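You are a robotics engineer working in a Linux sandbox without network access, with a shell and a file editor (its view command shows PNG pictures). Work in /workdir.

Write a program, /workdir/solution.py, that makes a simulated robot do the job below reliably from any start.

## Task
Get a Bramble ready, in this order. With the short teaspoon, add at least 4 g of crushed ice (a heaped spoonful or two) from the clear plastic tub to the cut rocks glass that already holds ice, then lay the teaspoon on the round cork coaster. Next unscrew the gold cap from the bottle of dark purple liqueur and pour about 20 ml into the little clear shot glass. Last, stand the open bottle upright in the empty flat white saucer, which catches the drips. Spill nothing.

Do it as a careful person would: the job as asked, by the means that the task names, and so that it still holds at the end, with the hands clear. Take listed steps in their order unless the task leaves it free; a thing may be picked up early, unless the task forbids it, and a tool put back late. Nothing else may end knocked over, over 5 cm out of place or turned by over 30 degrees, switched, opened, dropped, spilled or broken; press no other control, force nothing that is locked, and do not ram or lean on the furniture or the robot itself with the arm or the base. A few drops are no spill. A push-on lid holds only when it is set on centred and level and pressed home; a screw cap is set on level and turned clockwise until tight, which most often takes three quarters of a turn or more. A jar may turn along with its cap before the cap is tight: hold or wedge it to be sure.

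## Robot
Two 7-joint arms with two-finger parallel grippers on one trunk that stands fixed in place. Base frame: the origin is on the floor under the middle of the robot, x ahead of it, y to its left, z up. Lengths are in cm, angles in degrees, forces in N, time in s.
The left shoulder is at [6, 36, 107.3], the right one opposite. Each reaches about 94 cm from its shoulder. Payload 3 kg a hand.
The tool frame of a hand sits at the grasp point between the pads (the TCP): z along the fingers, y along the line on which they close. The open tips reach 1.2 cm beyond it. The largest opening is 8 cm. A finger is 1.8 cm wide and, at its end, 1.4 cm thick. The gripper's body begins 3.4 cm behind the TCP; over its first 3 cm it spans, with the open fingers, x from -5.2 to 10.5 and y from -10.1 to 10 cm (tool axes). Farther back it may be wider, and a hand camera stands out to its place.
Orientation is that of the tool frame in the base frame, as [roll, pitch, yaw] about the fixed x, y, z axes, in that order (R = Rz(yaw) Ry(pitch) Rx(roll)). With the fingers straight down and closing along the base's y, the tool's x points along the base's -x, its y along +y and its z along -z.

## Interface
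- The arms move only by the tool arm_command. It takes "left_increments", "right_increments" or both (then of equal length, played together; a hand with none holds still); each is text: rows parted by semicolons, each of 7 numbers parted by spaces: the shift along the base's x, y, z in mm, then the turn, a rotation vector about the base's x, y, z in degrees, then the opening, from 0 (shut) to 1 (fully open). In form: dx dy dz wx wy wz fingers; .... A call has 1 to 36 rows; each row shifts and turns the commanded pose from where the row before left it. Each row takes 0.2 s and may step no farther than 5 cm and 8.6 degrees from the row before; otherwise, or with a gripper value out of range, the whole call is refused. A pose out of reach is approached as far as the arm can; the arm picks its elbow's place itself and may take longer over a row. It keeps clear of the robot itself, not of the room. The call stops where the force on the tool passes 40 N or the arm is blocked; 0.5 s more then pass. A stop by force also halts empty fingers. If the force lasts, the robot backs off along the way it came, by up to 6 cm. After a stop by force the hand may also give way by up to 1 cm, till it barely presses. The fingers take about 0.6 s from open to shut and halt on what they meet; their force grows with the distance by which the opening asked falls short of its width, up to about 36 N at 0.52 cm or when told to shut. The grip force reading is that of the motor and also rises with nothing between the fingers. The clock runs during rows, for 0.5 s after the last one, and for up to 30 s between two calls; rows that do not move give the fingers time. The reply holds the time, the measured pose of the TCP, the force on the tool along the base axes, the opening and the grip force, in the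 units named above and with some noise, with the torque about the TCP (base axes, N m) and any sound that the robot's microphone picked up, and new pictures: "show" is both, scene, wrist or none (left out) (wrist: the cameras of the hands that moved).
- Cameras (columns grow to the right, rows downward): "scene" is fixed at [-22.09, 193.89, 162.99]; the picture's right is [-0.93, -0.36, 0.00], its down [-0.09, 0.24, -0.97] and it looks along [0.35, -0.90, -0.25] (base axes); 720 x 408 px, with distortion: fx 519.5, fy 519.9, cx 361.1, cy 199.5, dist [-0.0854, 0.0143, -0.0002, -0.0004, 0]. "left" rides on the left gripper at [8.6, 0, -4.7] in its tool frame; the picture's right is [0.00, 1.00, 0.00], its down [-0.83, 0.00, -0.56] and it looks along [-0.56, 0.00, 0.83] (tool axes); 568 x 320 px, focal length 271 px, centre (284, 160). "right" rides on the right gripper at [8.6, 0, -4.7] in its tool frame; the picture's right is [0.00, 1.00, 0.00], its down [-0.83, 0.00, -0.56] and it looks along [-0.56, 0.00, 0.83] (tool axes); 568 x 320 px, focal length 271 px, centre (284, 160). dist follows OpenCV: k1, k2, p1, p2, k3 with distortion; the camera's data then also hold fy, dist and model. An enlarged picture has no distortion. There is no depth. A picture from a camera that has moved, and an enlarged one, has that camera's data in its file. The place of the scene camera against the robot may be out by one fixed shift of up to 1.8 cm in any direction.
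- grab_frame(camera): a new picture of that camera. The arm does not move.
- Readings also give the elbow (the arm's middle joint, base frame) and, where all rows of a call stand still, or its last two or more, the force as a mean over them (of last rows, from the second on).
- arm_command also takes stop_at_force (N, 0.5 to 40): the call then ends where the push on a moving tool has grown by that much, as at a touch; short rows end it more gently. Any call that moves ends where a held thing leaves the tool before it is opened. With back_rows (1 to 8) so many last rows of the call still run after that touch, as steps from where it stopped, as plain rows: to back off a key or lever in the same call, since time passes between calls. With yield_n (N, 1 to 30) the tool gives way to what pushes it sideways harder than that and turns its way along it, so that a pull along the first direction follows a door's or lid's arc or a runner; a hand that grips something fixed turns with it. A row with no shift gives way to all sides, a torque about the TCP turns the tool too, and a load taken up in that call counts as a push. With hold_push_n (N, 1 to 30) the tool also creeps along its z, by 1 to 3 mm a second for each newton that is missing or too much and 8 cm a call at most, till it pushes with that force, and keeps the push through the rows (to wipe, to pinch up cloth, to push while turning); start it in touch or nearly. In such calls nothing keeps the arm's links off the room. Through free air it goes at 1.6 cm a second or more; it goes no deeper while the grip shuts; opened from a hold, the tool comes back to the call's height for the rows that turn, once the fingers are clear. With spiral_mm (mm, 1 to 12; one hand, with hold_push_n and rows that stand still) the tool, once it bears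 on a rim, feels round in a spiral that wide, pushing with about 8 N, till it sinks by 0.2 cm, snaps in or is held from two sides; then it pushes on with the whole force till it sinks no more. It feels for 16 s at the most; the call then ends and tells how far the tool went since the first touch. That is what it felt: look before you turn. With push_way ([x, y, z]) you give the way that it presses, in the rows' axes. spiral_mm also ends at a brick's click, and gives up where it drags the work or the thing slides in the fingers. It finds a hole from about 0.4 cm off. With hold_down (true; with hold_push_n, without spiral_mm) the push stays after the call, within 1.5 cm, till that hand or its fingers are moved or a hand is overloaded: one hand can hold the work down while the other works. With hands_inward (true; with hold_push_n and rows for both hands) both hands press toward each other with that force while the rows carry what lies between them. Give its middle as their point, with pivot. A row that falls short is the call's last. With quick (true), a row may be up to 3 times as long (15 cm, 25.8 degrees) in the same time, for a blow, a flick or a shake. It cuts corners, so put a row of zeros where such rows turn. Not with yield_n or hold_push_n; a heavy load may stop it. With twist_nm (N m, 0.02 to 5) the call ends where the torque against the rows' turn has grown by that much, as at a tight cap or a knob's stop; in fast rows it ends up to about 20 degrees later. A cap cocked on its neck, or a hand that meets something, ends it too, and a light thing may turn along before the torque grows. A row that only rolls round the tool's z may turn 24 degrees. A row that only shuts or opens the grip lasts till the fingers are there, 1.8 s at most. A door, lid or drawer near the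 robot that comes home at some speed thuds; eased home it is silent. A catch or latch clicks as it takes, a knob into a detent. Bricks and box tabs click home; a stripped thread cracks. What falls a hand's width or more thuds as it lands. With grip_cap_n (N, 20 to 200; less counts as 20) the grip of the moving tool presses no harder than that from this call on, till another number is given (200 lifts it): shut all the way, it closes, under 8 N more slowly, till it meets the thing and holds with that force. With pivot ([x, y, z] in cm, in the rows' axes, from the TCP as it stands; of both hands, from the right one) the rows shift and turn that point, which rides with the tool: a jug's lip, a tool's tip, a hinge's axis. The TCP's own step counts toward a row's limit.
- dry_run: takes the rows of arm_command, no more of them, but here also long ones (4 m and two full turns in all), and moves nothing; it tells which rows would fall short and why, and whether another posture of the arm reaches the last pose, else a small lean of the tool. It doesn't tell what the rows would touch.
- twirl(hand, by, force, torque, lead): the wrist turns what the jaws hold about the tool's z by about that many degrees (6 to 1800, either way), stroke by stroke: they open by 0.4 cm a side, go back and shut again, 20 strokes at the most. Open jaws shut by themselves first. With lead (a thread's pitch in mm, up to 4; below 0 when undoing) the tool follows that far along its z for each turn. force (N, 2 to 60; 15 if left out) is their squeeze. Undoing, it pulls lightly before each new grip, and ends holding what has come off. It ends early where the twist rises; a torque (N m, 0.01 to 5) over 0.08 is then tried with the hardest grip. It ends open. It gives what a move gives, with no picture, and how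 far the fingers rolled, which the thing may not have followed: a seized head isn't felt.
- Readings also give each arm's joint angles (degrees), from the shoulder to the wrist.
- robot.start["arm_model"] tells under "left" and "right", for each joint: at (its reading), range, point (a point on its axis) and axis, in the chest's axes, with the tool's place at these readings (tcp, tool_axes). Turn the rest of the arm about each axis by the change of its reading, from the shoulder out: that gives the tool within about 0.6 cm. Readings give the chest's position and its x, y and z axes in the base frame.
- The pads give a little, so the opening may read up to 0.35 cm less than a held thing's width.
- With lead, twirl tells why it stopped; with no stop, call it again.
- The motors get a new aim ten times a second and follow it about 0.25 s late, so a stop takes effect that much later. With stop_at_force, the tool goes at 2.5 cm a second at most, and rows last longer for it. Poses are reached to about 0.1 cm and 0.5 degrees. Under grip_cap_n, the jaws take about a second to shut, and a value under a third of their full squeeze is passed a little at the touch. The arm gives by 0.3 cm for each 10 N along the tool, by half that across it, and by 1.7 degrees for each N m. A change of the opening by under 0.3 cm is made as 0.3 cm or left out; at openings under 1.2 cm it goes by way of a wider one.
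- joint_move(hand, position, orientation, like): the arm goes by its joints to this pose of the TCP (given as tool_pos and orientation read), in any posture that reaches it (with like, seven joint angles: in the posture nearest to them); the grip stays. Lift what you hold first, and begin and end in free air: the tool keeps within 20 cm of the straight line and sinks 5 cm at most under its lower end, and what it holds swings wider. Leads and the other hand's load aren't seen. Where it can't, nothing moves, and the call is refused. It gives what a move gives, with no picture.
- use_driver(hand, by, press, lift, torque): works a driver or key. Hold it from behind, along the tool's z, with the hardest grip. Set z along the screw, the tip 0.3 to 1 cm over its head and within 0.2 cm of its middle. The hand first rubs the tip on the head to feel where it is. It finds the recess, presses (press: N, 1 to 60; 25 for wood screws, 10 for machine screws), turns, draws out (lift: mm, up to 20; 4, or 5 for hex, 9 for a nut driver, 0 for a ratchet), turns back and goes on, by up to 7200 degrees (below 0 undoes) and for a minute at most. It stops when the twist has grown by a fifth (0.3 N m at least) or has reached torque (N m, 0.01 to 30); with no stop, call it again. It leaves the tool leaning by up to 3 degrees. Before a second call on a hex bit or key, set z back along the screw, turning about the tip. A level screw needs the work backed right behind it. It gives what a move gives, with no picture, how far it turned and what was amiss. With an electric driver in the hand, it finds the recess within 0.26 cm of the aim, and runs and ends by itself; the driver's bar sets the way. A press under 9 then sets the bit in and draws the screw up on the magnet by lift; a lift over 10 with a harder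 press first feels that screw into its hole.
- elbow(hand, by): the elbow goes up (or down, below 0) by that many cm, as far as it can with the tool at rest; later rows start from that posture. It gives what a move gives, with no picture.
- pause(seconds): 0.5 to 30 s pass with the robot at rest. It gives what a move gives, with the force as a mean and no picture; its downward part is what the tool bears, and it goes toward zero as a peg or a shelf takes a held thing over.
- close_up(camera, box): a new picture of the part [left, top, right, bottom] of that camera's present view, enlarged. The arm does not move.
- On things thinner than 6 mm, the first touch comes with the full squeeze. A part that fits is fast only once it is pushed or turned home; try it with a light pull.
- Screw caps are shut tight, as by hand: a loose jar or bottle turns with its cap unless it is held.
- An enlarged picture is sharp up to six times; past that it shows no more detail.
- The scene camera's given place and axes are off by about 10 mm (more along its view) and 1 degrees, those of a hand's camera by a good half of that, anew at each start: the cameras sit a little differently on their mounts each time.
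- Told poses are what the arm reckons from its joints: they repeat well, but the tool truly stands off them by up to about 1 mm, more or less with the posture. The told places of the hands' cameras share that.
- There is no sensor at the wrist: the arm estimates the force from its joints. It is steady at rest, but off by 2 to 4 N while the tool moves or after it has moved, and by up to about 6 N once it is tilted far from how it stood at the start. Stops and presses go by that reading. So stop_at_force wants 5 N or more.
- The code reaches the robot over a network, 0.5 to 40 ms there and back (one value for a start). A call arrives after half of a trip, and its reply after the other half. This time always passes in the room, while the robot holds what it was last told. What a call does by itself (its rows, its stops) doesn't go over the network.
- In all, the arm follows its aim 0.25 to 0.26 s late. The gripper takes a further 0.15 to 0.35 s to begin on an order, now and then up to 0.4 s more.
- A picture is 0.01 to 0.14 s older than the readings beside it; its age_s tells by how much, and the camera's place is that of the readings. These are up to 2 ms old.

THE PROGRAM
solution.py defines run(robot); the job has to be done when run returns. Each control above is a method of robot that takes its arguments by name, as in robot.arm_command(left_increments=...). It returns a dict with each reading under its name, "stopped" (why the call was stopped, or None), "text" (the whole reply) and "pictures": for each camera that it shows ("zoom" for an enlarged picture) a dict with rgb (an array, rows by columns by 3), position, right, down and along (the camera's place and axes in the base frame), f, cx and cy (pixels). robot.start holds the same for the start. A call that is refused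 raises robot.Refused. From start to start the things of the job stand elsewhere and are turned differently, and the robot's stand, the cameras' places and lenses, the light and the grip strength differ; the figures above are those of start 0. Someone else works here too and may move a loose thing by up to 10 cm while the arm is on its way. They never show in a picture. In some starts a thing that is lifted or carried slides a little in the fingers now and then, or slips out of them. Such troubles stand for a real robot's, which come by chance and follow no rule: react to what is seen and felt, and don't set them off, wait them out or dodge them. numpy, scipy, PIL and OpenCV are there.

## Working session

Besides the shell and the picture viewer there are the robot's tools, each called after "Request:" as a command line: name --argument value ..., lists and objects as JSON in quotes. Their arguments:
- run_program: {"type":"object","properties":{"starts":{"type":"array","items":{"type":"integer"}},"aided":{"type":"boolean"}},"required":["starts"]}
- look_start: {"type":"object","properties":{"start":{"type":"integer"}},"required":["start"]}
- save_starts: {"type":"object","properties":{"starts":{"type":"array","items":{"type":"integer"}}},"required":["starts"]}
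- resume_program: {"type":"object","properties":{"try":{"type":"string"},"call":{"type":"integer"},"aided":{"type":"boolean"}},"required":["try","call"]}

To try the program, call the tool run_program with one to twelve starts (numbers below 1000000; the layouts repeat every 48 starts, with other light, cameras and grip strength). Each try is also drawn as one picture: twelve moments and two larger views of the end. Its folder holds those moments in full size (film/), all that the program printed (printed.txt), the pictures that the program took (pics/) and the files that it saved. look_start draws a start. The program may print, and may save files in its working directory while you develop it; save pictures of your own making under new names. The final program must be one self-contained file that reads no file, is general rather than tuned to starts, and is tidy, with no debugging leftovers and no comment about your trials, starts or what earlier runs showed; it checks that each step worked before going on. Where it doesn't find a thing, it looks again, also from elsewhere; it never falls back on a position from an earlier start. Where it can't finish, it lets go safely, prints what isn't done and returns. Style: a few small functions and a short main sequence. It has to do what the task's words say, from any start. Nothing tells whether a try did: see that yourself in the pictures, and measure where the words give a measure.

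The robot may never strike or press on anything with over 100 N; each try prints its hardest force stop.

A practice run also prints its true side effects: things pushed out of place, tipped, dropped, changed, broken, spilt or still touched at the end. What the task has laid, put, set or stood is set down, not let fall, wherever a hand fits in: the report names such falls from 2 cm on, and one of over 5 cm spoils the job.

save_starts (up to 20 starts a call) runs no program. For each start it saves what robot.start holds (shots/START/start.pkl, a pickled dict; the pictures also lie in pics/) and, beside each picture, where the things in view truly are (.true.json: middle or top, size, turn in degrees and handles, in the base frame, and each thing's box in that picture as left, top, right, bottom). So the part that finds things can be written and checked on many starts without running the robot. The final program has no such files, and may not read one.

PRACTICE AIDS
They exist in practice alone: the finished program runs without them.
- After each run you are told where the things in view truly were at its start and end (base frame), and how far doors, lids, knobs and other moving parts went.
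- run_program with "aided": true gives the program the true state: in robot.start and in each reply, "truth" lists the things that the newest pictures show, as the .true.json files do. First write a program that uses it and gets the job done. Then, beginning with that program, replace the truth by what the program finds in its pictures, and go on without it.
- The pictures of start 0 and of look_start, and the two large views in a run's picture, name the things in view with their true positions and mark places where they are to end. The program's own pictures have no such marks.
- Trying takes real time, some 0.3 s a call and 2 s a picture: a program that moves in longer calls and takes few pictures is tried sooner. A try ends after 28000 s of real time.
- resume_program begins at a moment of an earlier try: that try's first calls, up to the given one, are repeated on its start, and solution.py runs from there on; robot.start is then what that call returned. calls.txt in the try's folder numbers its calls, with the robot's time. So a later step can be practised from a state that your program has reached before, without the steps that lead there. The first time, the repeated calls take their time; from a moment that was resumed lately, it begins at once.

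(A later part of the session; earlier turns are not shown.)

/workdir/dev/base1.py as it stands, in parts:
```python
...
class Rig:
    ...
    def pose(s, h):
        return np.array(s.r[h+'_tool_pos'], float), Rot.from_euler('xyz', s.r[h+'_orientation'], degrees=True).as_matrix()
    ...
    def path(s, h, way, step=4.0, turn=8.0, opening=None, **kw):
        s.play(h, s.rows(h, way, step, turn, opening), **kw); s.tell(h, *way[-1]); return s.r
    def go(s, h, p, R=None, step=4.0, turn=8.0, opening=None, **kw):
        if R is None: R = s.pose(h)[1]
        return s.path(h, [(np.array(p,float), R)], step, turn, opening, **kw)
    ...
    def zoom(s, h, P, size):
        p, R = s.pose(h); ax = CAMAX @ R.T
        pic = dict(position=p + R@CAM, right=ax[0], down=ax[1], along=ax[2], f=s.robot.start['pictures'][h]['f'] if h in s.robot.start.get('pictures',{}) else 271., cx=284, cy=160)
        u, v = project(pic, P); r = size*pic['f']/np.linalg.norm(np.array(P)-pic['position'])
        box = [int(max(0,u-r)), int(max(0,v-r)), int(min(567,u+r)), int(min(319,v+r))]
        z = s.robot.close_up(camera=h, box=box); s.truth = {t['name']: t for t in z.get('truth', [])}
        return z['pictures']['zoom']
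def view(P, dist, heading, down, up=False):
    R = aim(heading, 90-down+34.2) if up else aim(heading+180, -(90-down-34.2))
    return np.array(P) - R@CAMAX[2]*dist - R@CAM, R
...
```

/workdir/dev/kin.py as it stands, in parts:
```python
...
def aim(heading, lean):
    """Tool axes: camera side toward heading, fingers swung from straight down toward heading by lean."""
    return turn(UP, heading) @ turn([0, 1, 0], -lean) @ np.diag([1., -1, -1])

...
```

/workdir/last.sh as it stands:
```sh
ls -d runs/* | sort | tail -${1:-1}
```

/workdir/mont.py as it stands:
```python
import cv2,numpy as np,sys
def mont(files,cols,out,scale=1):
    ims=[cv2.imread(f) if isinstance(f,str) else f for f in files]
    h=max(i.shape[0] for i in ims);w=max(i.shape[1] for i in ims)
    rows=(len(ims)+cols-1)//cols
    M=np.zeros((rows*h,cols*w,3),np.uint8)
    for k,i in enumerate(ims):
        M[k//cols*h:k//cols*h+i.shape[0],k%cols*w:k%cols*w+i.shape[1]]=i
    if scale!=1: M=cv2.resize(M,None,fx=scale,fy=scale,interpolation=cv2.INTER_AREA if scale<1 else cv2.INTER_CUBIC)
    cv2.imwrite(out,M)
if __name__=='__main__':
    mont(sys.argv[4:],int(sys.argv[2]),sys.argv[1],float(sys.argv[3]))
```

Request:
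run_program --starts '[0]' --aided true

```text
start 0: the program ran to its end; ended at 47 s after 33 calls; force stops 0; side effects: spilled 5 ml or g; teaspoon is still touched; something was spilt; picture: runs/006_start0/film.png
truly, at the start (base frame, cm): teaspoon middle [56.4, 19.3, 90.7], turned 16.0 degrees; ice tub middle [72.0, 25.0, 94.3], turned 90.0 degrees; cut rocks glass middle [71.7, 3.7, 94.8], turned -85.0 degrees; spare coaster middle [56.6, 33.9, 90.3], turned 150.0 degrees; blackberry liqueur bottle middle [73.4, -16.3, 101.1], turned -77.0 degrees; shot glass middle [61.2, -12.6, 93.0], turned 30.0 degrees; lemon slice dish middle [56.8, -30.1, 90.9], turned -125.0 degrees; lid middle [73.4, -16.3, 111.6], turned -77.0 degrees
truly, at the end (base frame, cm): teaspoon middle [72.6, 12.9, 101.9], turned -98.0 degrees; ice tub middle [72.0, 25.2, 94.3], turned 90.0 degrees; cut rocks glass middle [71.7, 3.7, 94.8], turned -85.0 degrees; spare coaster middle [56.6, 33.9, 90.3], turned 150.0 degrees; blackberry liqueur bottle middle [73.4, -16.3, 101.1], turned -77.0 degrees; bar mat middle [93.8, 18.0, 90.5], turned 90.0 degrees; ice scoop middle [97.3, 22.8, 93.3], turned -96.0 degrees; stemmed bell jigger middle [93.5, 37.3, 97.3], turned 90.0 degrees; copper measure middle [95.0, 45.5, 93.8], turned 90.0 degrees; blackberry middle [87.9, 50.1, 92.5], turned 39.0 degrees; blackberry middle [85.5, 51.5, 92.4], turned 150.0 degrees; berry bowl middle [85.5, 51.5, 92.4], turned 90.0 degrees; blackberry middle [83.1, 52.9, 92.4], turned -141.0 degrees; blackberry middle [87.9, 52.9, 92.5], turned 108.0 degrees; blackberry middle [85.5, 54.3, 92.4], turned 150.0 degrees
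truly, parts that move: cat's switch slides from 0 (shut) to 8 (open) mm: 0 at the start, 0 to 0 on the way, 0 at the end
0.17] w 8.0 
surface 94.40000000000005
go left [ 73.   31.5 107.3] err 0.03 0.3 [25.8, 24.2, -23.8, 87.6, -0.3, 70.6, 93.7] t 30.1 F [-0.2, 0.5, 0.5] T [-0.01, 0.03, 0.07] w 0.6 
go left [73.  29.9 97.4] err 0.40 0.7 [-35.4, 39.8, 53.5, 92.4, -40.0, 68.2, 118.7] t 35.7 F [-0.7, 0.3, 6.5] T [-0.09, 0.06, 0.3] w 0.62 
go left [73.  28.4 96.5] err 0.33 0.6 [-37.6, 40.4, 52.6, 95.1, -29.5, 60.6, 112.7] t 37.0 F [0.0, 0.4, 5.0] T [-0.17, -0.02, 0.12] w 0.62 
go left [ 73.   28.5 103.4] err 0.10 0.3 [-49.4, 42.2, 64.3, 93.5, -14.4, 62.6, 102.9] t 40.8 F [0.0, 1.5, -0.6] T [-0.22, 0.14, 0.08] w 0.62 
{'name': 'teaspoon', 'centre': [73.0, 26.3, 101.8], 'size': [14.0, 2.9, 1.4], 'yaw': -90.0, 'tilt': 13, 'foot_top_z': [99.5, 104.1], 'handles': [[73.0, 28.2, 102.3]]} (array([ 73. ,  28.5, 103.3]), array([[-0. , -1. , -0. ],
       [-0.9,  0. , -0.4],
       [ 0.4,  0. , -0.9]]))
go left [ 72.9  11.6 103.4] err 3.56 2.0 [-40.5, 63.5, 81.4, 85.0, -40.8, 71.7, 118.6] t 44.0 F [-0.9, 1.8, -0.1] T [-0.16, 0.11, 0.11] w 0.62 
go left [ 72.8  11.  105.1] err 4.44 20.1 [-40.5, 63.5, 81.4, 85.1, -40.8, 71.7, 118.6] t 44.7 F [-1.0, 1.9, -0.1] T [-0.16, 0.12, 0.13] w 0.62 
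go left [ 72.7  10.1 106.6] err 5.99 35.1 [-40.5, 63.5, 81.4, 85.1, -40.8, 71.7, 118.6] t 45.4 F [-0.9, 1.8, -0.1] T [-0.15, 0.12, 0.12] w 0.62 
go left [ 72.4   8.8 107.9] err 7.79 50.0 [-40.5, 63.5, 81.4, 85.1, -40.8, 71.7, 118.6] t 46.1 F [-0.9, 1.9, -0.1] T [-0.16, 0.11, 0.13] w 0.62 
go left [ 72.2   7.3 108.8] err 9.60 65.0 [-40.5, 63.5, 81.4, 85.1, -40.8, 71.7, 118.6] t 46.9 F [-0.9, 1.9, -0.1] T [-0.17, 0.12, 0.13] w 0.62 
time: 46.9
left_tool_pos: [72.95, 15.15, 103.4]
left_orientation: [179.8, -25.0, -97.9]
left_contact_force: [-0.9, 1.9, -0.1]
left_ft_torque: [-0.17, 0.12, 0.13]
left_width: 0.62
left_grip_force: 35.8
left_joint angles: [-40.5, 63.5, 81.4, 85.1, -40.8, 71.7, 118.6]
left_elbow: [33.19, 48.5, 120.3]
left hand out of reach, approached as far as the arm can: row 1 (row 1: the arm would meet the other arm; short by 0.6 cm and 4.0 degrees)
right_tool_pos: [61.78, 15.85, 110.41]
right_orientation: [-179.8, 20.7, -144.9]
right_contact_force: [1.4, 0.0, 0.5]
right_ft_torque: [-0.13, 0.09, -0.14]
right_width: 8.0
right_grip_force: 0.1
right_joint angles: [25.3, 28.9, 23.3, 81.9, -18.3, 51.7, 17.9]
right_elbow: [24.4, -23.7, 131.31]
left joints allow a turn about the tool's z of: [330.0, 0.0]
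chest position: [-0.0, -0.01, 107.3]
chest axes: [[1.0, 0.0, 0.0], [0.0, 1.0, 0.0], [0.0, 0.0, 1.0]]
```

```bash
cd /workdir; R=$(sh last.sh); cat $R/printed.txt | head -60 | cut -c1-200; python3 mont.py v/m1.png 3 1 $(ls $R/pics/*.png | tail -n +4)
```

```text
go left [ 69.6  28.  113.9] err 0.01 0.3 [7.5, 26.8, -1.3, 68.9, 2.2, 98.5, 6.1] t 2.5 F [0.1, 2.0, 1.1] T [-0.22, 0.07, 0.16] w 8.0 
go left [ 69.6  22.  113.9] err 0.06 0.3 [11.2, 29.1, 0.3, 65.3, 2.9, 99.5, 11.9] t 3.4 F [0.3, 1.7, 1.0] T [-0.16, 0.08, 0.15] w 8.0 
[[97.2 97.  93.2 91.  91.  91.  91.  93.  91.4 91.6 91.4 91.  91.  91.2 91.2 91.2 97.4]
 [97.2 93.  93.2 93.8 94.2 94.2 91.  93.  91.6 91.6 91.2 91.2 91.2 91.2 91.2 91.2 97.4]
 [97.2 92.8 93.2 94.  94.4 94.2 93.2 93.  91.6 91.6 91.4 91.4 91.4 91.4 91.4 91.4 91.2]
 [97.2 92.6 93.4 94.  94.2 94.2 93.4 92.8 92.2 91.8 91.6 91.6 91.6 91.6 91.6 91.6 91.4]
 [97.2 93.  93.6 94.  94.6 94.4 93.6 93.2 92.8 92.  91.6 91.6 91.6 91.6 91.6 91.6 91.4]
 [97.2 93.2 93.8 94.4 94.6 94.6 94.2 93.4 93.2 92.4 91.6 91.4 91.6 91.6 91.6 91.6 91.6]
 [97.2 93.4 93.8 94.4 94.8 94.8 94.2 93.6 93.4 93.  92.6 91.6 91.6 91.6 91.6 91.6 91.6]
 [97.2 93.6 94.  94.6 95.  95.  94.4 93.8 93.4 93.  92.8 92.4 91.6 91.6 91.6 91.6 91.6]
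 [97.2 94.  94.4 95.  95.2 95.  94.6 94.  93.6 93.2 93.  92.8 91.6 91.6 91.6 91.6 91.6]
 [97.2 94.2 94.6 95.2 95.6 95.2 94.8 94.2 93.8 93.2 93.2 93.  93.  98.8 98.8 91.6 97.2]
 [97.2 97.2 98.6 98.8 95.8 95.6 94.8 98.8 98.8 98.8 98.6 98.8 98.8 98.8 98.8 97.4 97.4]
 [97.2 97.2 98.6 98.6 98.6 98.6 98.6 98.6 98.6 98.6 98.8 98.8 98.8 98.8 97.4 97.4 97.6]
 [97.2 97.2 97.2 98.6 98.6 98.6 97.4 97.4 95.8 95.8 95.8 97.4 98.8 98.8 97.4 97.4 97.6]]
[[9.8 9.4 9.6 9.5 9.6 9.7 9.8 9.8 9.6 9.8 9.8 9.8 9.8 9.7 9.7 9.6 9.6]
 [9.8 8.  8.6 7.8 8.9 8.8 8.5 8.9 8.  9.4 9.4 9.4 9.4 9.6 9.6 9.5 9.4]
 [9.8 6.7 6.  5.9 7.4 6.7 6.1 7.3 5.4 8.3 8.1 8.4 8.5 8.8 9.  8.9 8.5]
 [9.6 6.9 5.  6.3 6.5 6.1 5.9 7.2 5.2 7.8 7.9 8.3 8.5 8.7 8.7 8.1 7.3]
 [9.6 6.9 6.2 5.9 6.7 6.7 6.5 7.4 6.9 6.3 7.9 8.5 8.2 8.6 8.4 8.4 8.1]
 [9.6 7.  6.2 5.8 7.7 7.6 6.8 7.5 7.3 4.5 7.7 8.2 8.6 8.8 8.5 8.6 8.5]
 [9.4 6.9 6.7 6.3 6.8 6.3 7.  7.2 7.7 6.5 5.7 6.5 8.7 9.  8.7 8.5 8.5]
 [9.2 7.3 6.3 5.8 6.4 6.6 7.2 6.5 7.9 8.1 7.8 5.2 8.  9.  8.9 8.4 7.9]
 [9.2 6.9 5.7 5.4 6.6 7.  7.1 6.8 7.8 8.  7.7 6.8 5.2 8.4 8.8 8.3 7.1]
 [9.6 6.8 5.3 5.6 6.8 6.1 7.5 6.3 7.6 7.3 8.2 8.1 6.6 6.8 7.9 8.  7.8]
 [9.8 7.2 6.4 5.5 7.1 6.3 7.2 7.  8.2 8.9 9.  9.2 9.4 9.6 9.2 9.  9.1]
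 [9.8 9.6 8.3 9.6 9.5 9.5 9.4 9.4 9.4 9.5 9.6 9.7 9.7 9.8 9.6 9.6 9.7]
 [9.7 9.6 9.6 9.6 9.5 9.5 9.4 9.3 9.3 9.4 9.5 9.6 9.7 9.7 9.6 9.6 9.5]]
go left [ 50.  20. 125.] err 0.11 0.2 [14.4, -6.6, 3.2, 97.8, 4.8, 102.2, 18.4] t 6.2 F [0.0, 0.5, 0.2] T [-0.09, -0.05, 0.12] w 8.0 
go left [ 54.2  18.7 111.6] err 0.07 0.4 [26.3, -16.8, -2.9, 136.3, -24.7, 43.4, -124.8] t 11.1 F [1.2, 2.2, 1.2] T [-0.01, 0.36, 0.1] w 8.0 
go left [54.2 18.7 94.6] err 0.09 0.3 [21.1, 0.4, -2.2, 143.9, -44.9, 20.4, -104.8] t 12.6 F [0.1, 2.7, 1.2] T [-0.16, 0.19, -0.07] w 3.25 
go left [54.2 18.7 91.6] err 0.05 0.2 [20.8, 4.8, -3.1, 143.4, -51.5, 16.9, -98.4] t 13.9 F [0.1, 0.0, 2.9] T [0.01, 0.12, 0.19] w 3.25 
grip 0.61 35.9
go left [ 54.2  18.7 105.6] err 0.11 0.1 [23.7, -12.5, -1.7, 141.2, -27.7, 34.4, -121.3] t 17.4 F [1.7, 1.2, -1.2] T [-0.15, 0.13, -0.22] w 0.6 
go left [ 55.  25. 125.] err 0.09 0.3 [24.7, -22.9, -6.7, 122.9, -18.6, 60.1, -139.5] t 19.1 F [0.2, 2.4, -0.3] T [-0.2, 0.03, -0.06] w 0.6 
go left [ 72.   31.2 125.3] err 0.05 0.2 [23.9, 26.5, -30.5, 58.0, 13.4, 98.6, 88.1] t 25.1 F [-2.5, 2.0, -0.7] T [-0.23, -0.14, 0.16] w 0.6 
go right [ 61.8  15.9 110.4] err 0.10 0.3 [25.3, 29.0, 23.4, 81.7, -18.3, 52.0, 17.8] t 28.3 F [2.6, -0.5, 3.8] T [-0.19, 0.22, -0.17] w 8.0 
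surface 94.40000000000005
go left [ 73.   31.5 107.3] err 0.03 0.3 [25.8, 24.2, -23.8, 87.6, -0.3, 70.6, 93.7] t 30.1 F [-0.2, 0.5, 0.5] T [-0.01, 0.03, 0.07] w 0.6 
go left [73.  29.9 97.4] err 0.40 0.7 [-35.4, 39.8, 53.5, 92.4, -40.0, 68.2, 118.7] t 35.7 F [-0.7, 0.3, 6.5] T [-0.09, 0.06, 0.3] w 0.62 
go left [73.  28.4 96.5] err 0.33 0.6 [-37.6, 40.4, 52.6, 95.1, -29.5, 60.6, 112.7] t 37.0 F [0.0, 0.4, 5.0] T [-0.17, -0.02, 0.12] w 0.62 
go left [ 73.   28.5 103.4] err 0.10 0.3 [-49.4, 42.2, 64.3, 93.5, -14.4, 62.6, 102.9] t 40.8 F [0.0, 1.5, -0.6] T [-0.22, 0.14, 0.08] w 0.62 
{'name': 'teaspoon', 'centre': [73.0, 26.3, 101.8], 'size': [14.0, 2.9, 1.4], 'yaw': -90.0, 'tilt': 13, 'foot_top_z': [99.5, 104.1], 'handles': [[73.0, 28.2, 102.3]]} (array([ 73. ,  28.5, 103.3]), ar
       [-0.9,  0. , -0.4],
       [ 0.4,  0. , -0.9]]))
go left [ 72.9  11.6 103.4] err 3.56 2.0 [-40.5, 63.5, 81.4, 85.0, -40.8, 71.7, 118.6] t 44.0 F [-0.9, 1.8, -0.1] T [-0.16, 0.11, 0.11] w 0.62 
go left [ 72.8  11.  105.1] err 4.44 20.1 [-40.5, 63.5, 81.4, 85.1, -40.8, 71.7, 118.6] t 44.7 F [-1.0, 1.9, -0.1] T [-0.16, 0.12, 0.13] w 0.62 
go left [ 72.7  10.1 106.6] err 5.99 35.1 [-40.5, 63.5, 81.4, 85.1, -40.8, 71.7, 118.6] t 45.4 F [-0.9, 1.8, -0.1] T [-0.15, 0.12, 0.12] w 0.62 
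go left [ 72.4   8.8 107.9] err 7.79 50.0 [-40.5, 63.5, 81.4, 85.1, -40.8, 71.7, 118.6] t 46.1 F [-0.9, 1.9, -0.1] T [-0.16, 0.11, 0.13] w 0.62 
go left [ 72.2   7.3 108.8] err 9.60 65.0 [-40.5, 63.5, 81.4, 85.1, -40.8, 71.7, 118.6] t 46.9 F [-0.9, 1.9, -0.1] T [-0.17, 0.12, 0.13] w 0.62 
time: 46.9
left_tool_pos: [72.95, 15.15, 103.4]
left_orientation: [179.8, -25.0, -97.9]
left_contact_force: [-0.9, 1.9, -0.1]
left_ft_torque: [-0.17, 0.12, 0.13]
left_width: 0.62
left_grip_force: 35.8
left_joint angles: [-40.5, 63.5, 81.4, 85.1, -40.8, 71.7, 118.6]
left_elbow: [33.19, 48.5, 120.3]
left hand out of reach, approached as far as the arm can: row 1 (row 1: the arm would meet the other arm; short by 0.6 cm and 4.0 degrees)
```

View /workdir/v/m1.png

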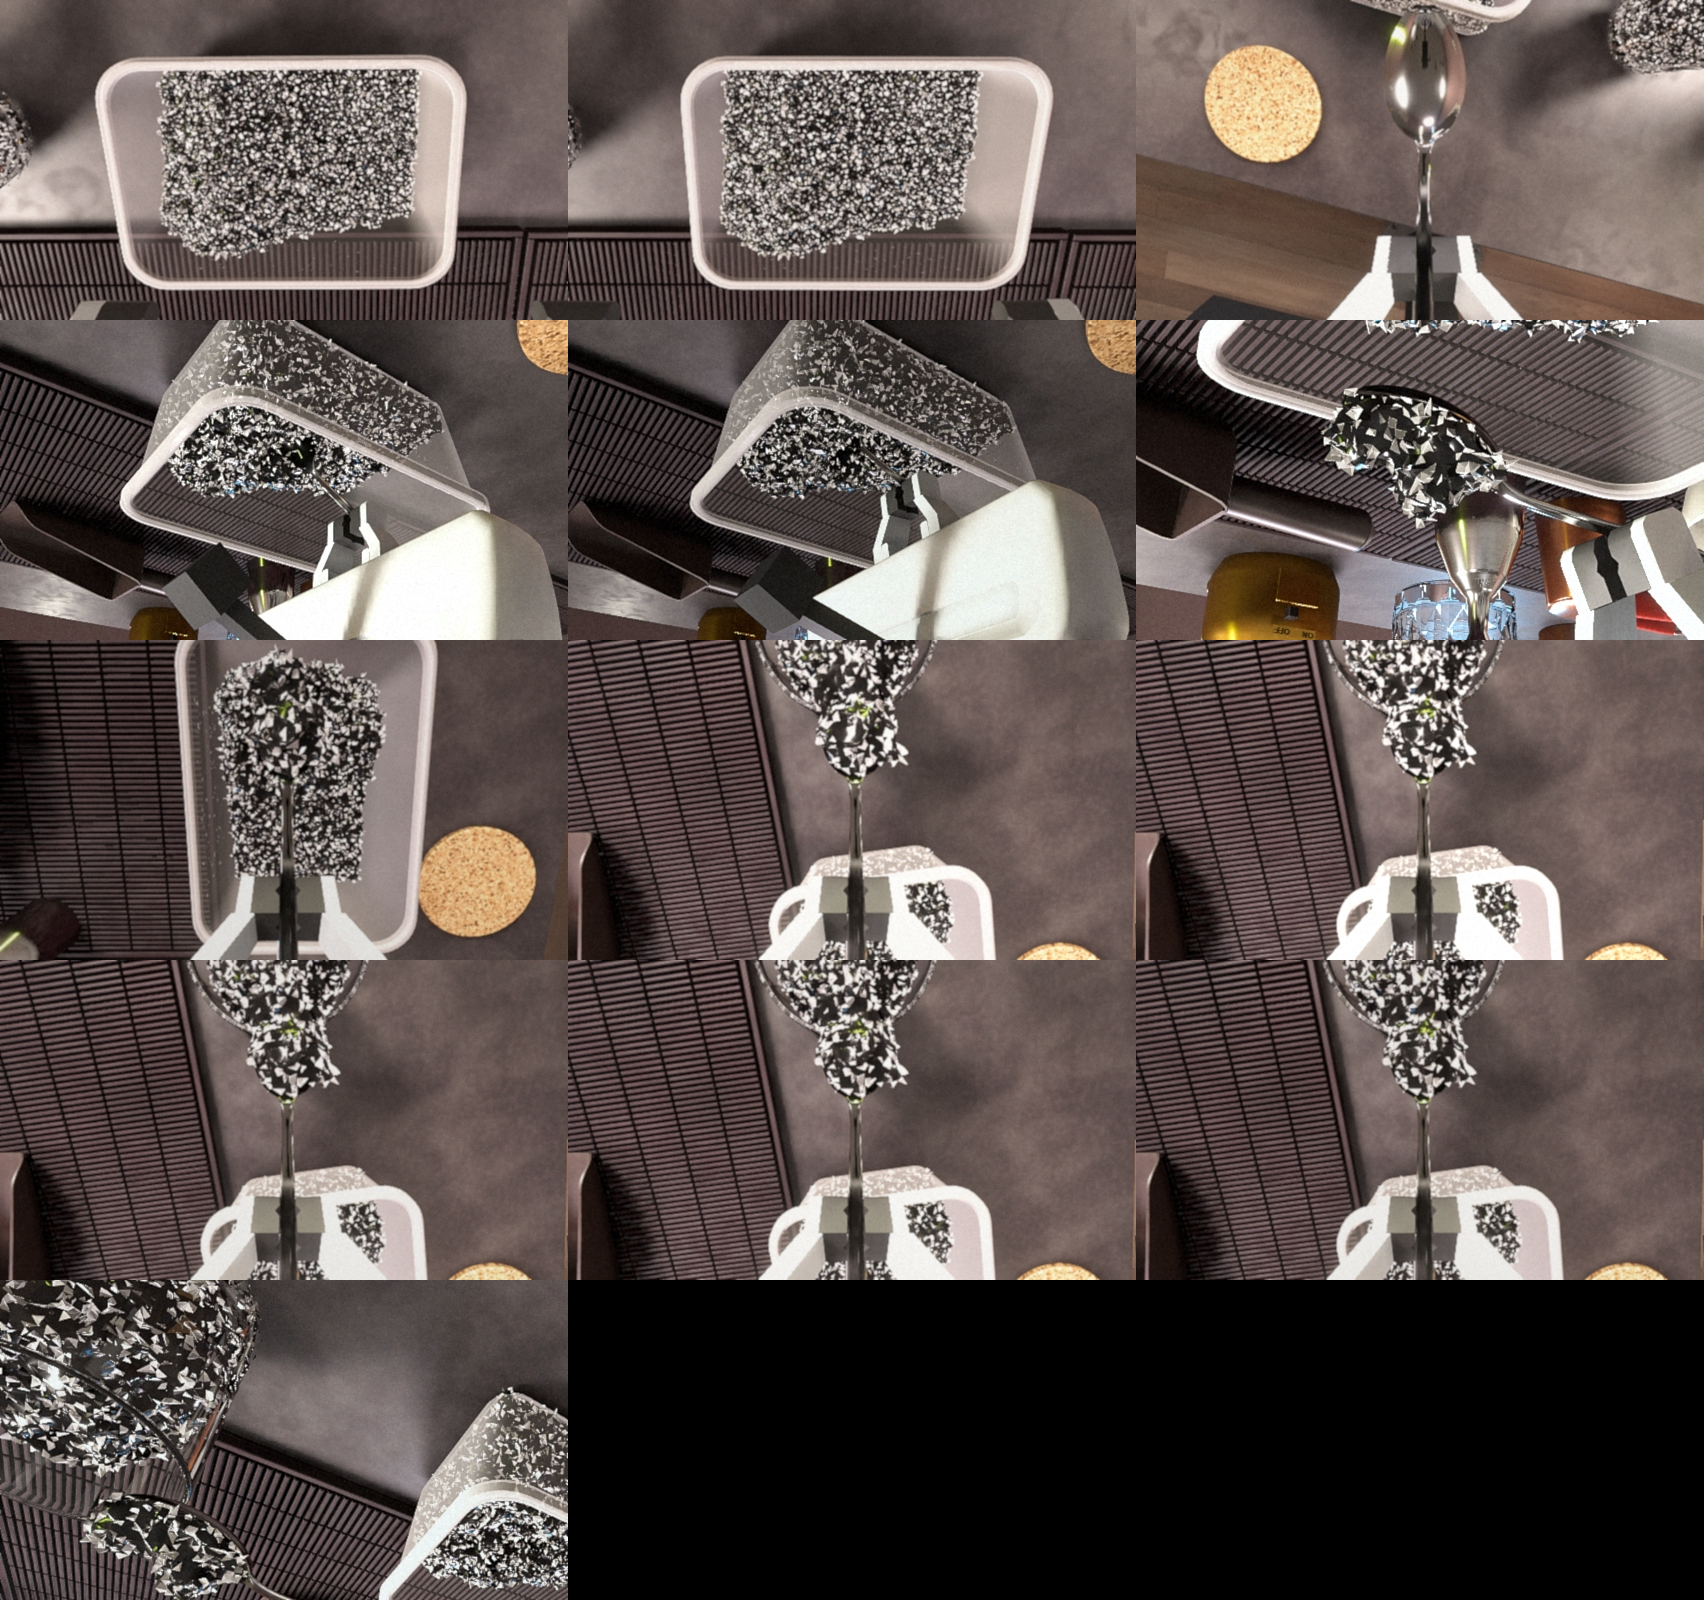

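```bash
cd /workdir; R=$(sh last.sh); head -14 $R/calls.txt | tr '\n' ';'
cat > dev/e4.py <<'E'
def run(robot):
    np.set_printoptions(precision=1,suppress=True,linewidth=200)
    g = Rig(robot)
    tub = np.array([72,25,94.3]); rk = np.array([71.7,3.7,94.8]); G=25
    off = aim(0, G).T @ np.array([7.0, 0, -.4])
    def at(b, hd, p):
        R = aim(hd, G-p); return np.array(b) - R@off, R
    def sp(tag):
        t = [t for t in g.r['truth'] if t['name']=='teaspoon']
        p, R = g.pose('left')
        if t: print('   SP', tag, 'lean %.1f' % np.degrees(np.arcsin(R[2,0])), 'tilt', t[0]['tilt'], 'centre in tool', np.round(R.T@(t[0]['centre']-p),2).tolist(), 'handle in tool', np.round(R.T@(t[0]['handles'][0]-p),2).tolist(), 'F', g.r['left_contact_force'])
    g.tell = lambda *a: None
    g.go('right', *view(tub+[0,-12,5], 45, 75, 25, False))
    robot.grab_frame(camera='left')
    g.r = robot.pause(seconds=.5); sp('start')
    P = lambda y, z, p: at([74, 25+y, z], -90, p)
    g.go('left', *P(1, 104, 25)); sp('above')
    h = 95.0
    for y, z, p in [(1.5, h+.3, 25), (.3, h-.3, 25), (-.9, h-.6, 22), (-2, h-.7, 18), (-3, h-.6, 14), (-3.3, h+.2, 10), (-3.3, h+1.5, 5), (-3.3, 103, 0)]:
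        g.path('left', [P(y, z, p)], step=.5 if z<96 and y<1 else 1.5, turn=3); sp((y,z,p))
    robot.grab_frame(camera='left'); g.zoom('right', [74,21.7,103], 4)
    g.path('left', [at([rk[0], rk[1]+.5, 103], -100, 0)], step=1.5, turn=3); sp('over')
    for p in (20, 35, 50, 65):
        g.path('left', [at([rk[0], rk[1]+.5, 102.3], -100, p)], step=1, turn=4); sp(p)
        g.zoom('right', rk+[0,0,6], 6)
    robot.grab_frame(camera='left')
    print(g.r['text'])
E
cat dev/kin.py dev/base1.py dev/e4.py > solution.py
```

```text
1 2.5 s arm_command;2 2.5 s close_up;3 3.4 s arm_command;4 3.5 s close_up;5 6.2 s arm_command;6 11.1 s joint_move;7 12.6 s arm_command;8 13.9 s arm_command;9 15.2 s arm_command;10 17.4 s arm_command;11 17.4 s grab_frame;12 19.1 s arm_command;13 25.1 s joint_move;14 28.3 s arm_command;
```

Request:
resume_program --try "runs/006_start0" --call 13 --aided true

```text
start 0: the program ran to its end; ended at 52 s after 24 calls; force stops 6, the hardest at 46 N; side effects: teaspoon is still touched; picture: runs/007_start0/film.png
truly, at the start (base frame, cm): teaspoon middle [56.4, 19.3, 90.7], turned 16.0 degrees; ice tub middle [72.0, 25.0, 94.3], turned 90.0 degrees; cut rocks glass middle [71.7, 3.7, 94.8], turned -85.0 degrees; spare coaster middle [56.6, 33.9, 90.3], turned 150.0 degrees; blackberry liqueur bottle middle [73.4, -16.3, 101.1], turned -77.0 degrees; shot glass middle [61.2, -12.6, 93.0], turned 30.0 degrees; lemon slice dish middle [56.8, -30.1, 90.9], turned -125.0 degrees; lid middle [73.4, -16.3, 111.6], turned -77.0 degrees
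truly, at the end (base frame, cm): teaspoon middle [72.2, 6.5, 106.4], turned -101.0 degrees; ice tub middle [71.7, 21.1, 94.3], turned 89.0 degrees; cut rocks glass middle [71.7, 3.7, 94.8], turned -85.0 degrees; spare coaster middle [56.6, 33.9, 90.3], turned 150.0 degrees; blackberry liqueur bottle middle [73.4, -16.3, 101.1], turned -77.0 degrees; shot glass middle [61.2, -12.6, 93.0], turned 30.0 degrees; lemon slice dish middle [56.8, -30.1, 90.9], turned -125.0 degrees; lid middle [73.4, -16.3, 111.6], turned -77.0 degrees; bar mat middle [93.8, 18.0, 90.5], turned 90.0 degrees; spirit measure middle [84.5, -17.5, 95.4], turned 90.0 degrees; steel shaker middle [89.5, -27.5, 99.8], turned 90.0 degrees; ice scoop middle [97.3, 22.8, 93.3], turned -96.0 degrees; stemmed bell jigger middle [93.5, 37.3, 97.3], turned 90.0 degrees; small shaker tin middle [102.5, -21.5, 97.4], turned 90.0 degrees; bar mat middle [94.8, -27.3, 90.5], turned 90.0 degrees
lean 4.5 tilt 21 centre in tool [1.77, -0.03, 1.74] handle in tool [0.03, -0.03, 0.91] F [-0.4, 0.0, 6.4]
STOP stopped in row 7 (left hand): the force on the tool passed its limit at 43 N (the readings are from after the stop); the commanded pose is now the measured one
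   SP (-3, 94.4, 14) lean 7.9 tilt 17 centre in tool [1.77, 0.06, 1.73] handle in tool [-0.04, 0.05, 0.97] F [-0.5, 3.4, 7.2]
STOP stopped in row 6 (left hand): the force on the tool passed its limit at 45 N (the readings are from after the stop); the commanded pose is now the measured one
   SP (-3.3, 95.2, 10) lean 11.9 tilt 14 centre in tool [1.73, -0.03, 1.72] handle in tool [-0.04, -0.04, 0.94] F [-0.4, 0.9, 7.5]
STOP stopped in row 3 (left hand): the force on the tool passed its limit at 46 N (the readings are from after the stop); the commanded pose is now the measured one
   SP (-3.3, 96.5, 5) lean 18.2 tilt 8 centre in tool [1.73, -0.0, 1.72] handle in tool [-0.01, -0.01, 0.93] F [1.2, 2.9, 8.3]
   SP (-3.3, 103, 0) lean 25.0 tilt 3 centre in tool [1.76, -0.02, 1.71] handle in tool [-0.09, -0.02, 0.96] F [-0.3, 1.7, 0.3]
   SP over lean 25.4 tilt 3 centre in tool [1.76, -0.04, 1.73] handle in tool [-0.03, -0.01, 1.0] F [-1.4, 1.7, 1.8]
   SP 20 lean 4.6 tilt 21 centre in tool [1.75, -0.05, 1.71] handle in tool [-0.02, -0.05, 0.96] F [0.0, 0.7, 1.1]
   SP 35 lean -10.1 tilt 35 centre in tool [1.77, -0.02, 1.74] handle in tool [-0.02, -0.03, 0.94] F [-1.1, 1.6, 0.1]
   SP 50 lean -24.9 tilt 50 centre in tool [1.69, -0.0, 1.72] handle in tool [0.0, 0.02, 0.96] F [1.9, 0.8, -0.6]
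   SP 65 lean -39.6 tilt 65 centre in tool [1.71, -0.02, 1.7] handle in tool [0.01, 0.02, 0.9] F [0.9, 1.1, -0.6]
time: 52.2
left_tool_pos: [72.22, 6.74, 108.8]
left_orientation: [-179.8, 39.6, -99.9]
left_contact_force: [0.9, 1.1, -0.6]
left_ft_torque: [-0.05, 0.12, 0.09]
left_width: 0.6
left_grip_force: 35.8
left_joint angles: [47.3, 50.4, -27.9, 48.2, -16.8, 96.8, 106.2]
left_elbow: [28.47, 17.29, 121.81]
right_tool_pos: [63.95, -16.93, 118.74]
right_orientation: [-179.9, 30.6, -105.1]
right_contact_force: [0.7, 0.2, -0.3]
right_ft_torque: [-0.02, -0.05, 0.02]
right_width: 8.0
right_grip_force: 0.0
right_joint angles: [17.4, 0.0, -6.0, 107.2, 31.0, 61.8, -75.8]
right_elbow: [14.11, -34.4, 138.89]
left joints allow a turn about the tool's z of: [320.0, -10.0]
chest position: [0.0, -0.0, 107.31]
chest axes: [[1.0, -0.0001, -0.0001], [0.0001, 1.0, 0.0], [0.0001, 0.0, 1.0]]
stops so far: 6, the hardest at 46 N
```

```bash
cd /workdir; R=$(sh last.sh); ls $R/pics | tr '\n' ' '; python3 mont.py v/m1.png 3 1 $(ls $R/pics/*.png | tail -n 8)
```

```text
020_left.json 020_left.png 034_left.json 034_left.png 035_zoom.json 035_zoom.png 038_zoom.json 038_zoom.png 041_zoom.json 041_zoom.png 043_zoom.json 043_zoom.png 045_zoom.json 045_zoom.png 046_left.json 046_left.png 
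```

View /workdir/v/m1.png

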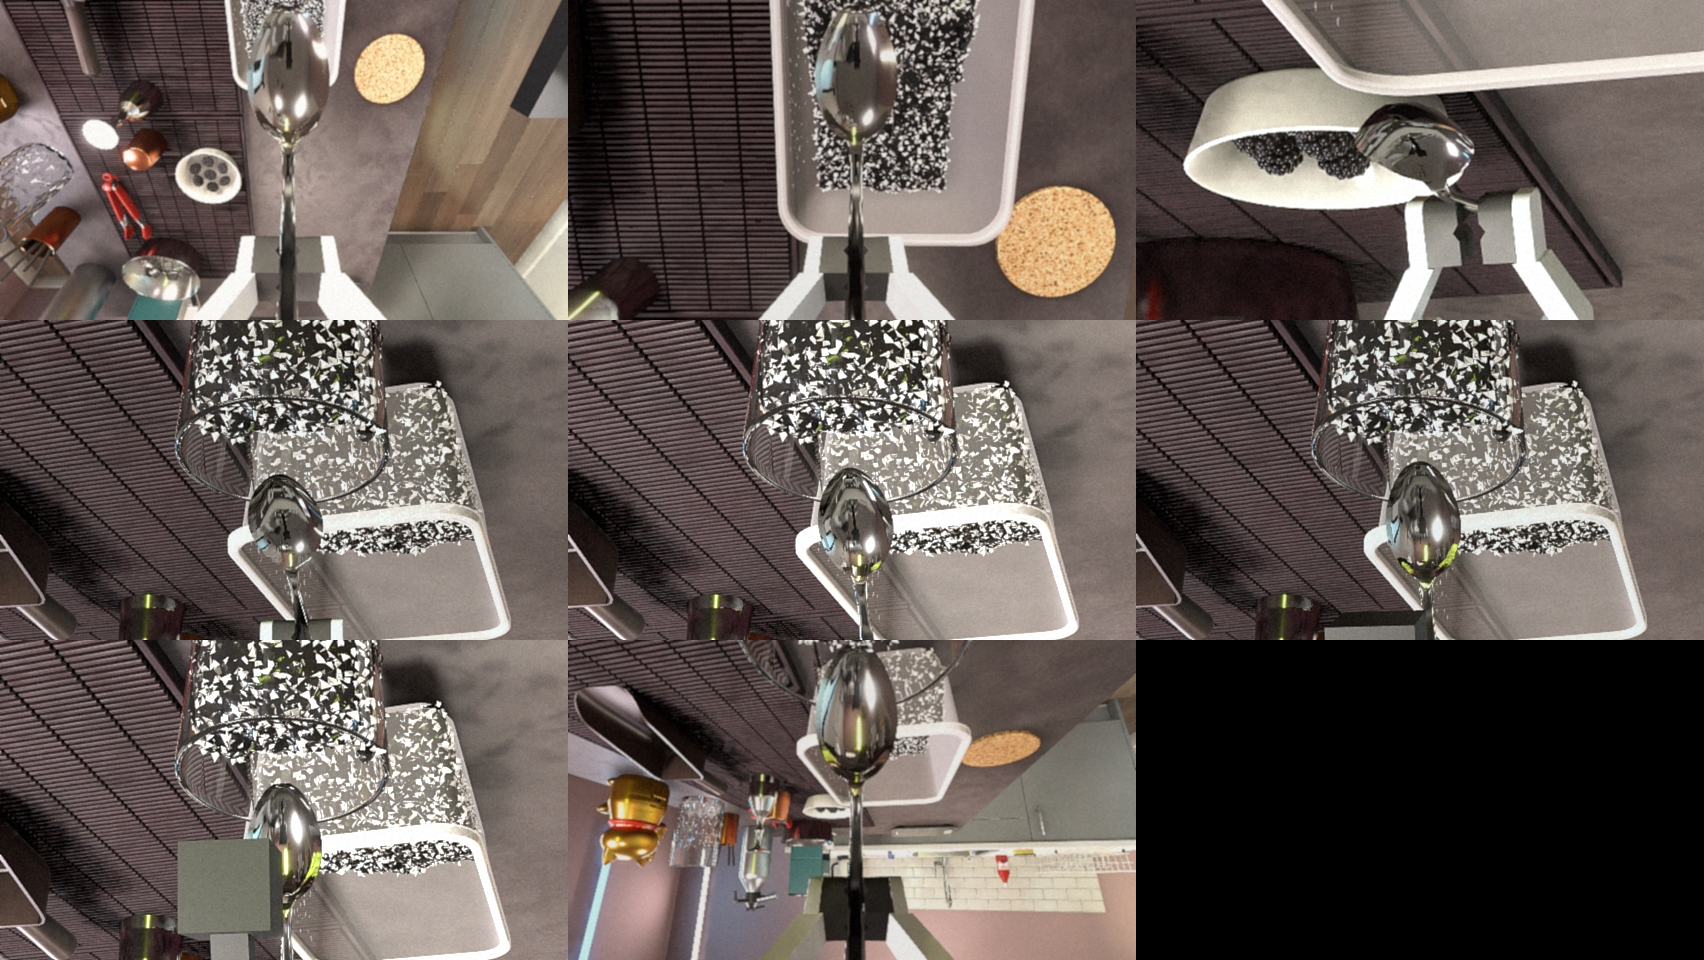

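```bash
cd /workdir; R=$(sh last.sh); head -16 $R/printed.txt | cut -c1-190; grep -n "go left \[73" -A1 runs/006_start0/printed.txt | head -0
```

```text
   SP start lean 0.2 tilt 25 centre in tool [1.79, 0.01, 1.73] handle in tool [-0.0, 0.01, 0.92] F [-0.5, 1.2, -1.1]
   SP above lean 0.0 tilt 25 centre in tool [1.73, -0.0, 1.7] handle in tool [-0.07, -0.01, 0.9] F [-0.2, 1.4, 2.3]
   SP (1.5, 95.3, 25) lean -0.2 tilt 25 centre in tool [1.8, -0.01, 1.75] handle in tool [-0.01, -0.02, 0.96] F [-3.8, -2.3, 24.1]
STOP stopped in row 4 (left hand): the force on the tool passed its limit at 43 N (the readings are from after the stop); the commanded pose is now the measured one
   SP (0.3, 94.7, 25) lean -0.6 tilt 26 centre in tool [1.7, 0.01, 1.73] handle in tool [-0.01, 0.0, 0.95] F [-0.7, -0.2, 6.9]
STOP stopped in row 7 (left hand): the force on the tool passed its limit at 43 N (the readings are from after the stop); the commanded pose is now the measured one
   SP (-0.9, 94.4, 22) lean 1.7 tilt 23 centre in tool [1.74, -0.03, 1.74] handle in tool [-0.04, -0.03, 0.99] F [0.1, 0.5, 6.4]
STOP stopped in row 7 (left hand): the force on the tool passed its limit at 41 N (the readings are from after the stop); the commanded pose is now the measured one
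   SP (-2, 94.3, 18) lean 4.5 tilt 21 centre in tool [1.77, -0.03, 1.74] handle in tool [0.03, -0.03, 0.91] F [-0.4, 0.0, 6.4]
STOP stopped in row 7 (left hand): the force on the tool passed its limit at 43 N (the readings are from after the stop); the commanded pose is now the measured one
   SP (-3, 94.4, 14) lean 7.9 tilt 17 centre in tool [1.77, 0.06, 1.73] handle in tool [-0.04, 0.05, 0.97] F [-0.5, 3.4, 7.2]
STOP stopped in row 6 (left hand): the force on the tool passed its limit at 45 N (the readings are from after the stop); the commanded pose is now the measured one
   SP (-3.3, 95.2, 10) lean 11.9 tilt 14 centre in tool [1.73, -0.03, 1.72] handle in tool [-0.04, -0.04, 0.94] F [-0.4, 0.9, 7.5]
STOP stopped in row 3 (left hand): the force on the tool passed its limit at 46 N (the readings are from after the stop); the commanded pose is now the measured one
   SP (-3.3, 96.5, 5) lean 18.2 tilt 8 centre in tool [1.73, -0.0, 1.72] handle in tool [-0.01, -0.01, 0.93] F [1.2, 2.9, 8.3]
   SP (-3.3, 103, 0) lean 25.0 tilt 3 centre in tool [1.76, -0.02, 1.71] handle in tool [-0.09, -0.02, 0.96] F [-0.3, 1.7, 0.3]
```

```bash
cd /workdir; cat > dev/e4.py <<'E'
def run(robot):
    np.set_printoptions(precision=1,suppress=True,linewidth=200)
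    g = Rig(robot)
    tub = np.array([72,25,94.3]); rk = np.array([71.7,3.7,94.8]); G=25
    off = aim(0, G).T @ np.array([7.0, 0, -.4])
    def at(b, hd, p):
        R = aim(hd, G-p); return np.array(b) - R@off, R
    def sp(tag):
        t = [t for t in g.r['truth'] if t['name']=='teaspoon']
        p, R = g.pose('left')
        if t: print('   SP', tag, 'lean %.1f' % np.degrees(np.arcsin(R[2,0])), 'tilt', t[0]['tilt'], 'F', g.r['left_contact_force'])
    g.tell = lambda *a: None
    g.go('right', *view(tub+[0,-12,5], 50, 55, 15, False))
    robot.grab_frame(camera='left')
    for x, h, prof, dump in [(74, 95.1, [(-3.5,2.5,40),(-1.5,-.2,40),(0,-1,33),(.6,-.4,25),(.6,2,20)], (20,30,40,50)),
                       (71, 94.6, [(-3.5,2.5,40),(-1.5,0,40),(0,-.6,38),(.3,.5,35),(.3,2.5,32)], (60,)),
                       (73, 94.8, [(-3.5,2.5,40),(-1.5,-.2,40),(0,-1,33),(.6,-.4,25),(.6,2,20)], (60,))]:
        P = lambda s, z, p: at([x, 21.3-s, z], -90, p)
        g.go('left', *P(-3.5, 104, 40))
        for s, z, p in prof:
            g.path('left', [P(s, h+z, p)], step=.5 if z<2.2 else 1.5, turn=3); sp((s,z,p))
        g.path('left', [P(.6, 101, 15), P(.6, 102.5, 0)], step=1, turn=3)
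        g.zoom('right', [x,20.7,102.5], 4)
        g.path('left', [at([rk[0], rk[1]+.5, 102.5], -100, 0)], step=1.5, turn=3); sp('over')
        for p in dump:
            g.path('left', [at([rk[0], rk[1]+.5, 102.3], -100, p)], step=1, turn=4); sp(p)
            g.zoom('right', rk+[0,0,6], 5.5)
        g.path('left', [at([rk[0], rk[1]+.5, 105], -100, 30)])
    robot.grab_frame(camera='left')
E
cat dev/kin.py dev/base1.py dev/e4.py > solution.py
```

```text
(no output)
```

Request:
resume_program --try "runs/006_start0" --call 13 --aided true

```text
start 0: the program ran to its end; ended at 86 s after 45 calls; force stops 0; side effects: teaspoon is still touched; something was spilt; picture: runs/008_start0/film.png
truly, at the start (base frame, cm): teaspoon middle [56.4, 19.3, 90.7], turned 16.0 degrees; ice tub middle [72.0, 25.0, 94.3], turned 90.0 degrees; cut rocks glass middle [71.7, 3.7, 94.8], turned -85.0 degrees; spare coaster middle [56.6, 33.9, 90.3], turned 150.0 degrees; blackberry liqueur bottle middle [73.4, -16.3, 101.1], turned -77.0 degrees; shot glass middle [61.2, -12.6, 93.0], turned 30.0 degrees; lemon slice dish middle [56.8, -30.1, 90.9], turned -125.0 degrees; lid middle [73.4, -16.3, 111.6], turned -77.0 degrees
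truly, at the end (base frame, cm): teaspoon middle [72.4, 8.3, 107.0], turned -100.0 degrees; ice tub middle [72.0, 25.0, 94.3], turned 90.0 degrees; cut rocks glass middle [71.7, 3.7, 94.8], turned -85.0 degrees; spare coaster middle [56.6, 33.9, 90.3], turned 150.0 degrees; blackberry liqueur bottle middle [73.4, -16.3, 101.1], turned -77.0 degrees; shot glass middle [61.2, -12.6, 93.0], turned 30.0 degrees; lemon slice dish middle [56.8, -30.1, 90.9], turned -125.0 degrees; lid middle [73.4, -16.3, 111.6], turned -77.0 degrees; bar mat middle [93.8, 18.0, 90.5], turned 90.0 degrees; ice scoop middle [97.3, 22.8, 93.3], turned -96.0 degrees; spirit measure middle [84.5, -17.5, 95.4], turned 90.0 degrees; stemmed bell jigger middle [93.5, 37.3, 97.3], turned 90.0 degrees; bar spoon middle [81.6, -34.5, 91.4], turned 91.0 degrees; steel shaker middle [89.5, -27.5, 99.8], turned 90.0 degrees; copper measure middle [95.0, 45.5, 93.8], turned 90.0 degrees; blackberry middle [83.1, 50.1, 92.4], turned -72.0 degrees
   SP (-3.5, 2.5, 40) lean -14.8 tilt 40 F [0.2, 1.0, 0.8]
   SP (-1.5, -0.2, 40) lean -14.8 tilt 40 F [-0.4, 2.1, 2.1]
   SP (0, -1, 33) lean -8.4 tilt 34 F [-1.2, 2.7, 2.0]
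   SP (0.6, -0.4, 25) lean 0.2 tilt 25 F [-0.3, 1.0, 2.7]
   SP (0.6, 2, 20) lean 4.9 tilt 20 F [-1.5, 1.5, -2.2]
   SP over lean 24.8 tilt 3 F [-0.4, 1.4, 0.9]
   SP 20 lean 4.9 tilt 20 F [0.2, 1.0, -0.2]
   SP 30 lean -5.2 tilt 30 F [1.8, 3.0, -0.3]
   SP 40 lean -14.8 tilt 40 F [0.7, 1.2, -0.3]
   SP 50 lean -24.8 tilt 50 F [0.5, 1.8, 0.2]
   SP (-3.5, 2.5, 40) lean -15.0 tilt 40 F [1.6, 0.6, 0.8]
   SP (-1.5, 0, 40) lean -14.6 tilt 40 F [0.3, 1.8, 1.0]
   SP (0, -0.6, 38) lean -13.5 tilt 39 F [-0.8, 1.9, 1.5]
   SP (0.3, 0.5, 35) lean -9.7 tilt 35 F [-0.3, 1.0, -0.2]
   SP (0.3, 2.5, 32) lean -7.1 tilt 32 F [0.4, 0.7, -1.1]
   SP over lean 25.4 tilt 3 F [-1.3, 2.2, -0.2]
   SP 60 lean -35.0 tilt 60 F [0.9, 1.1, -0.2]
   SP (-3.5, 2.5, 40) lean -15.0 tilt 40 F [-0.5, 0.7, 0.4]
   SP (-1.5, -0.2, 40) lean -15.0 tilt 40 F [-0.6, 0.3, 1.2]
   SP (0, -1, 33) lean -8.2 tilt 33 F [-0.2, 0.2, 0.8]
   SP (0.6, -0.4, 25) lean 0.0 tilt 25 F [0.1, 0.4, -0.3]
   SP (0.6, 2, 20) lean 4.6 tilt 20 F [-1.1, -0.2, -1.4]
   SP over lean 24.7 tilt 3 F [-0.4, 3.8, 1.6]
   SP 60 lean -34.4 tilt 59 F [2.2, 2.7, -0.4]
```

```bash
cd /workdir; R=$(sh last.sh); python3 - $R <<'E'
import sys,glob,cv2
from mont import mont
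mont([cv2.imread(f)[::-1,::-1] for f in sorted(glob.glob(sys.argv[1]+'/pics/*zoom.png'))],3,'v/m1.png')
E
```

```text
(no output)
```

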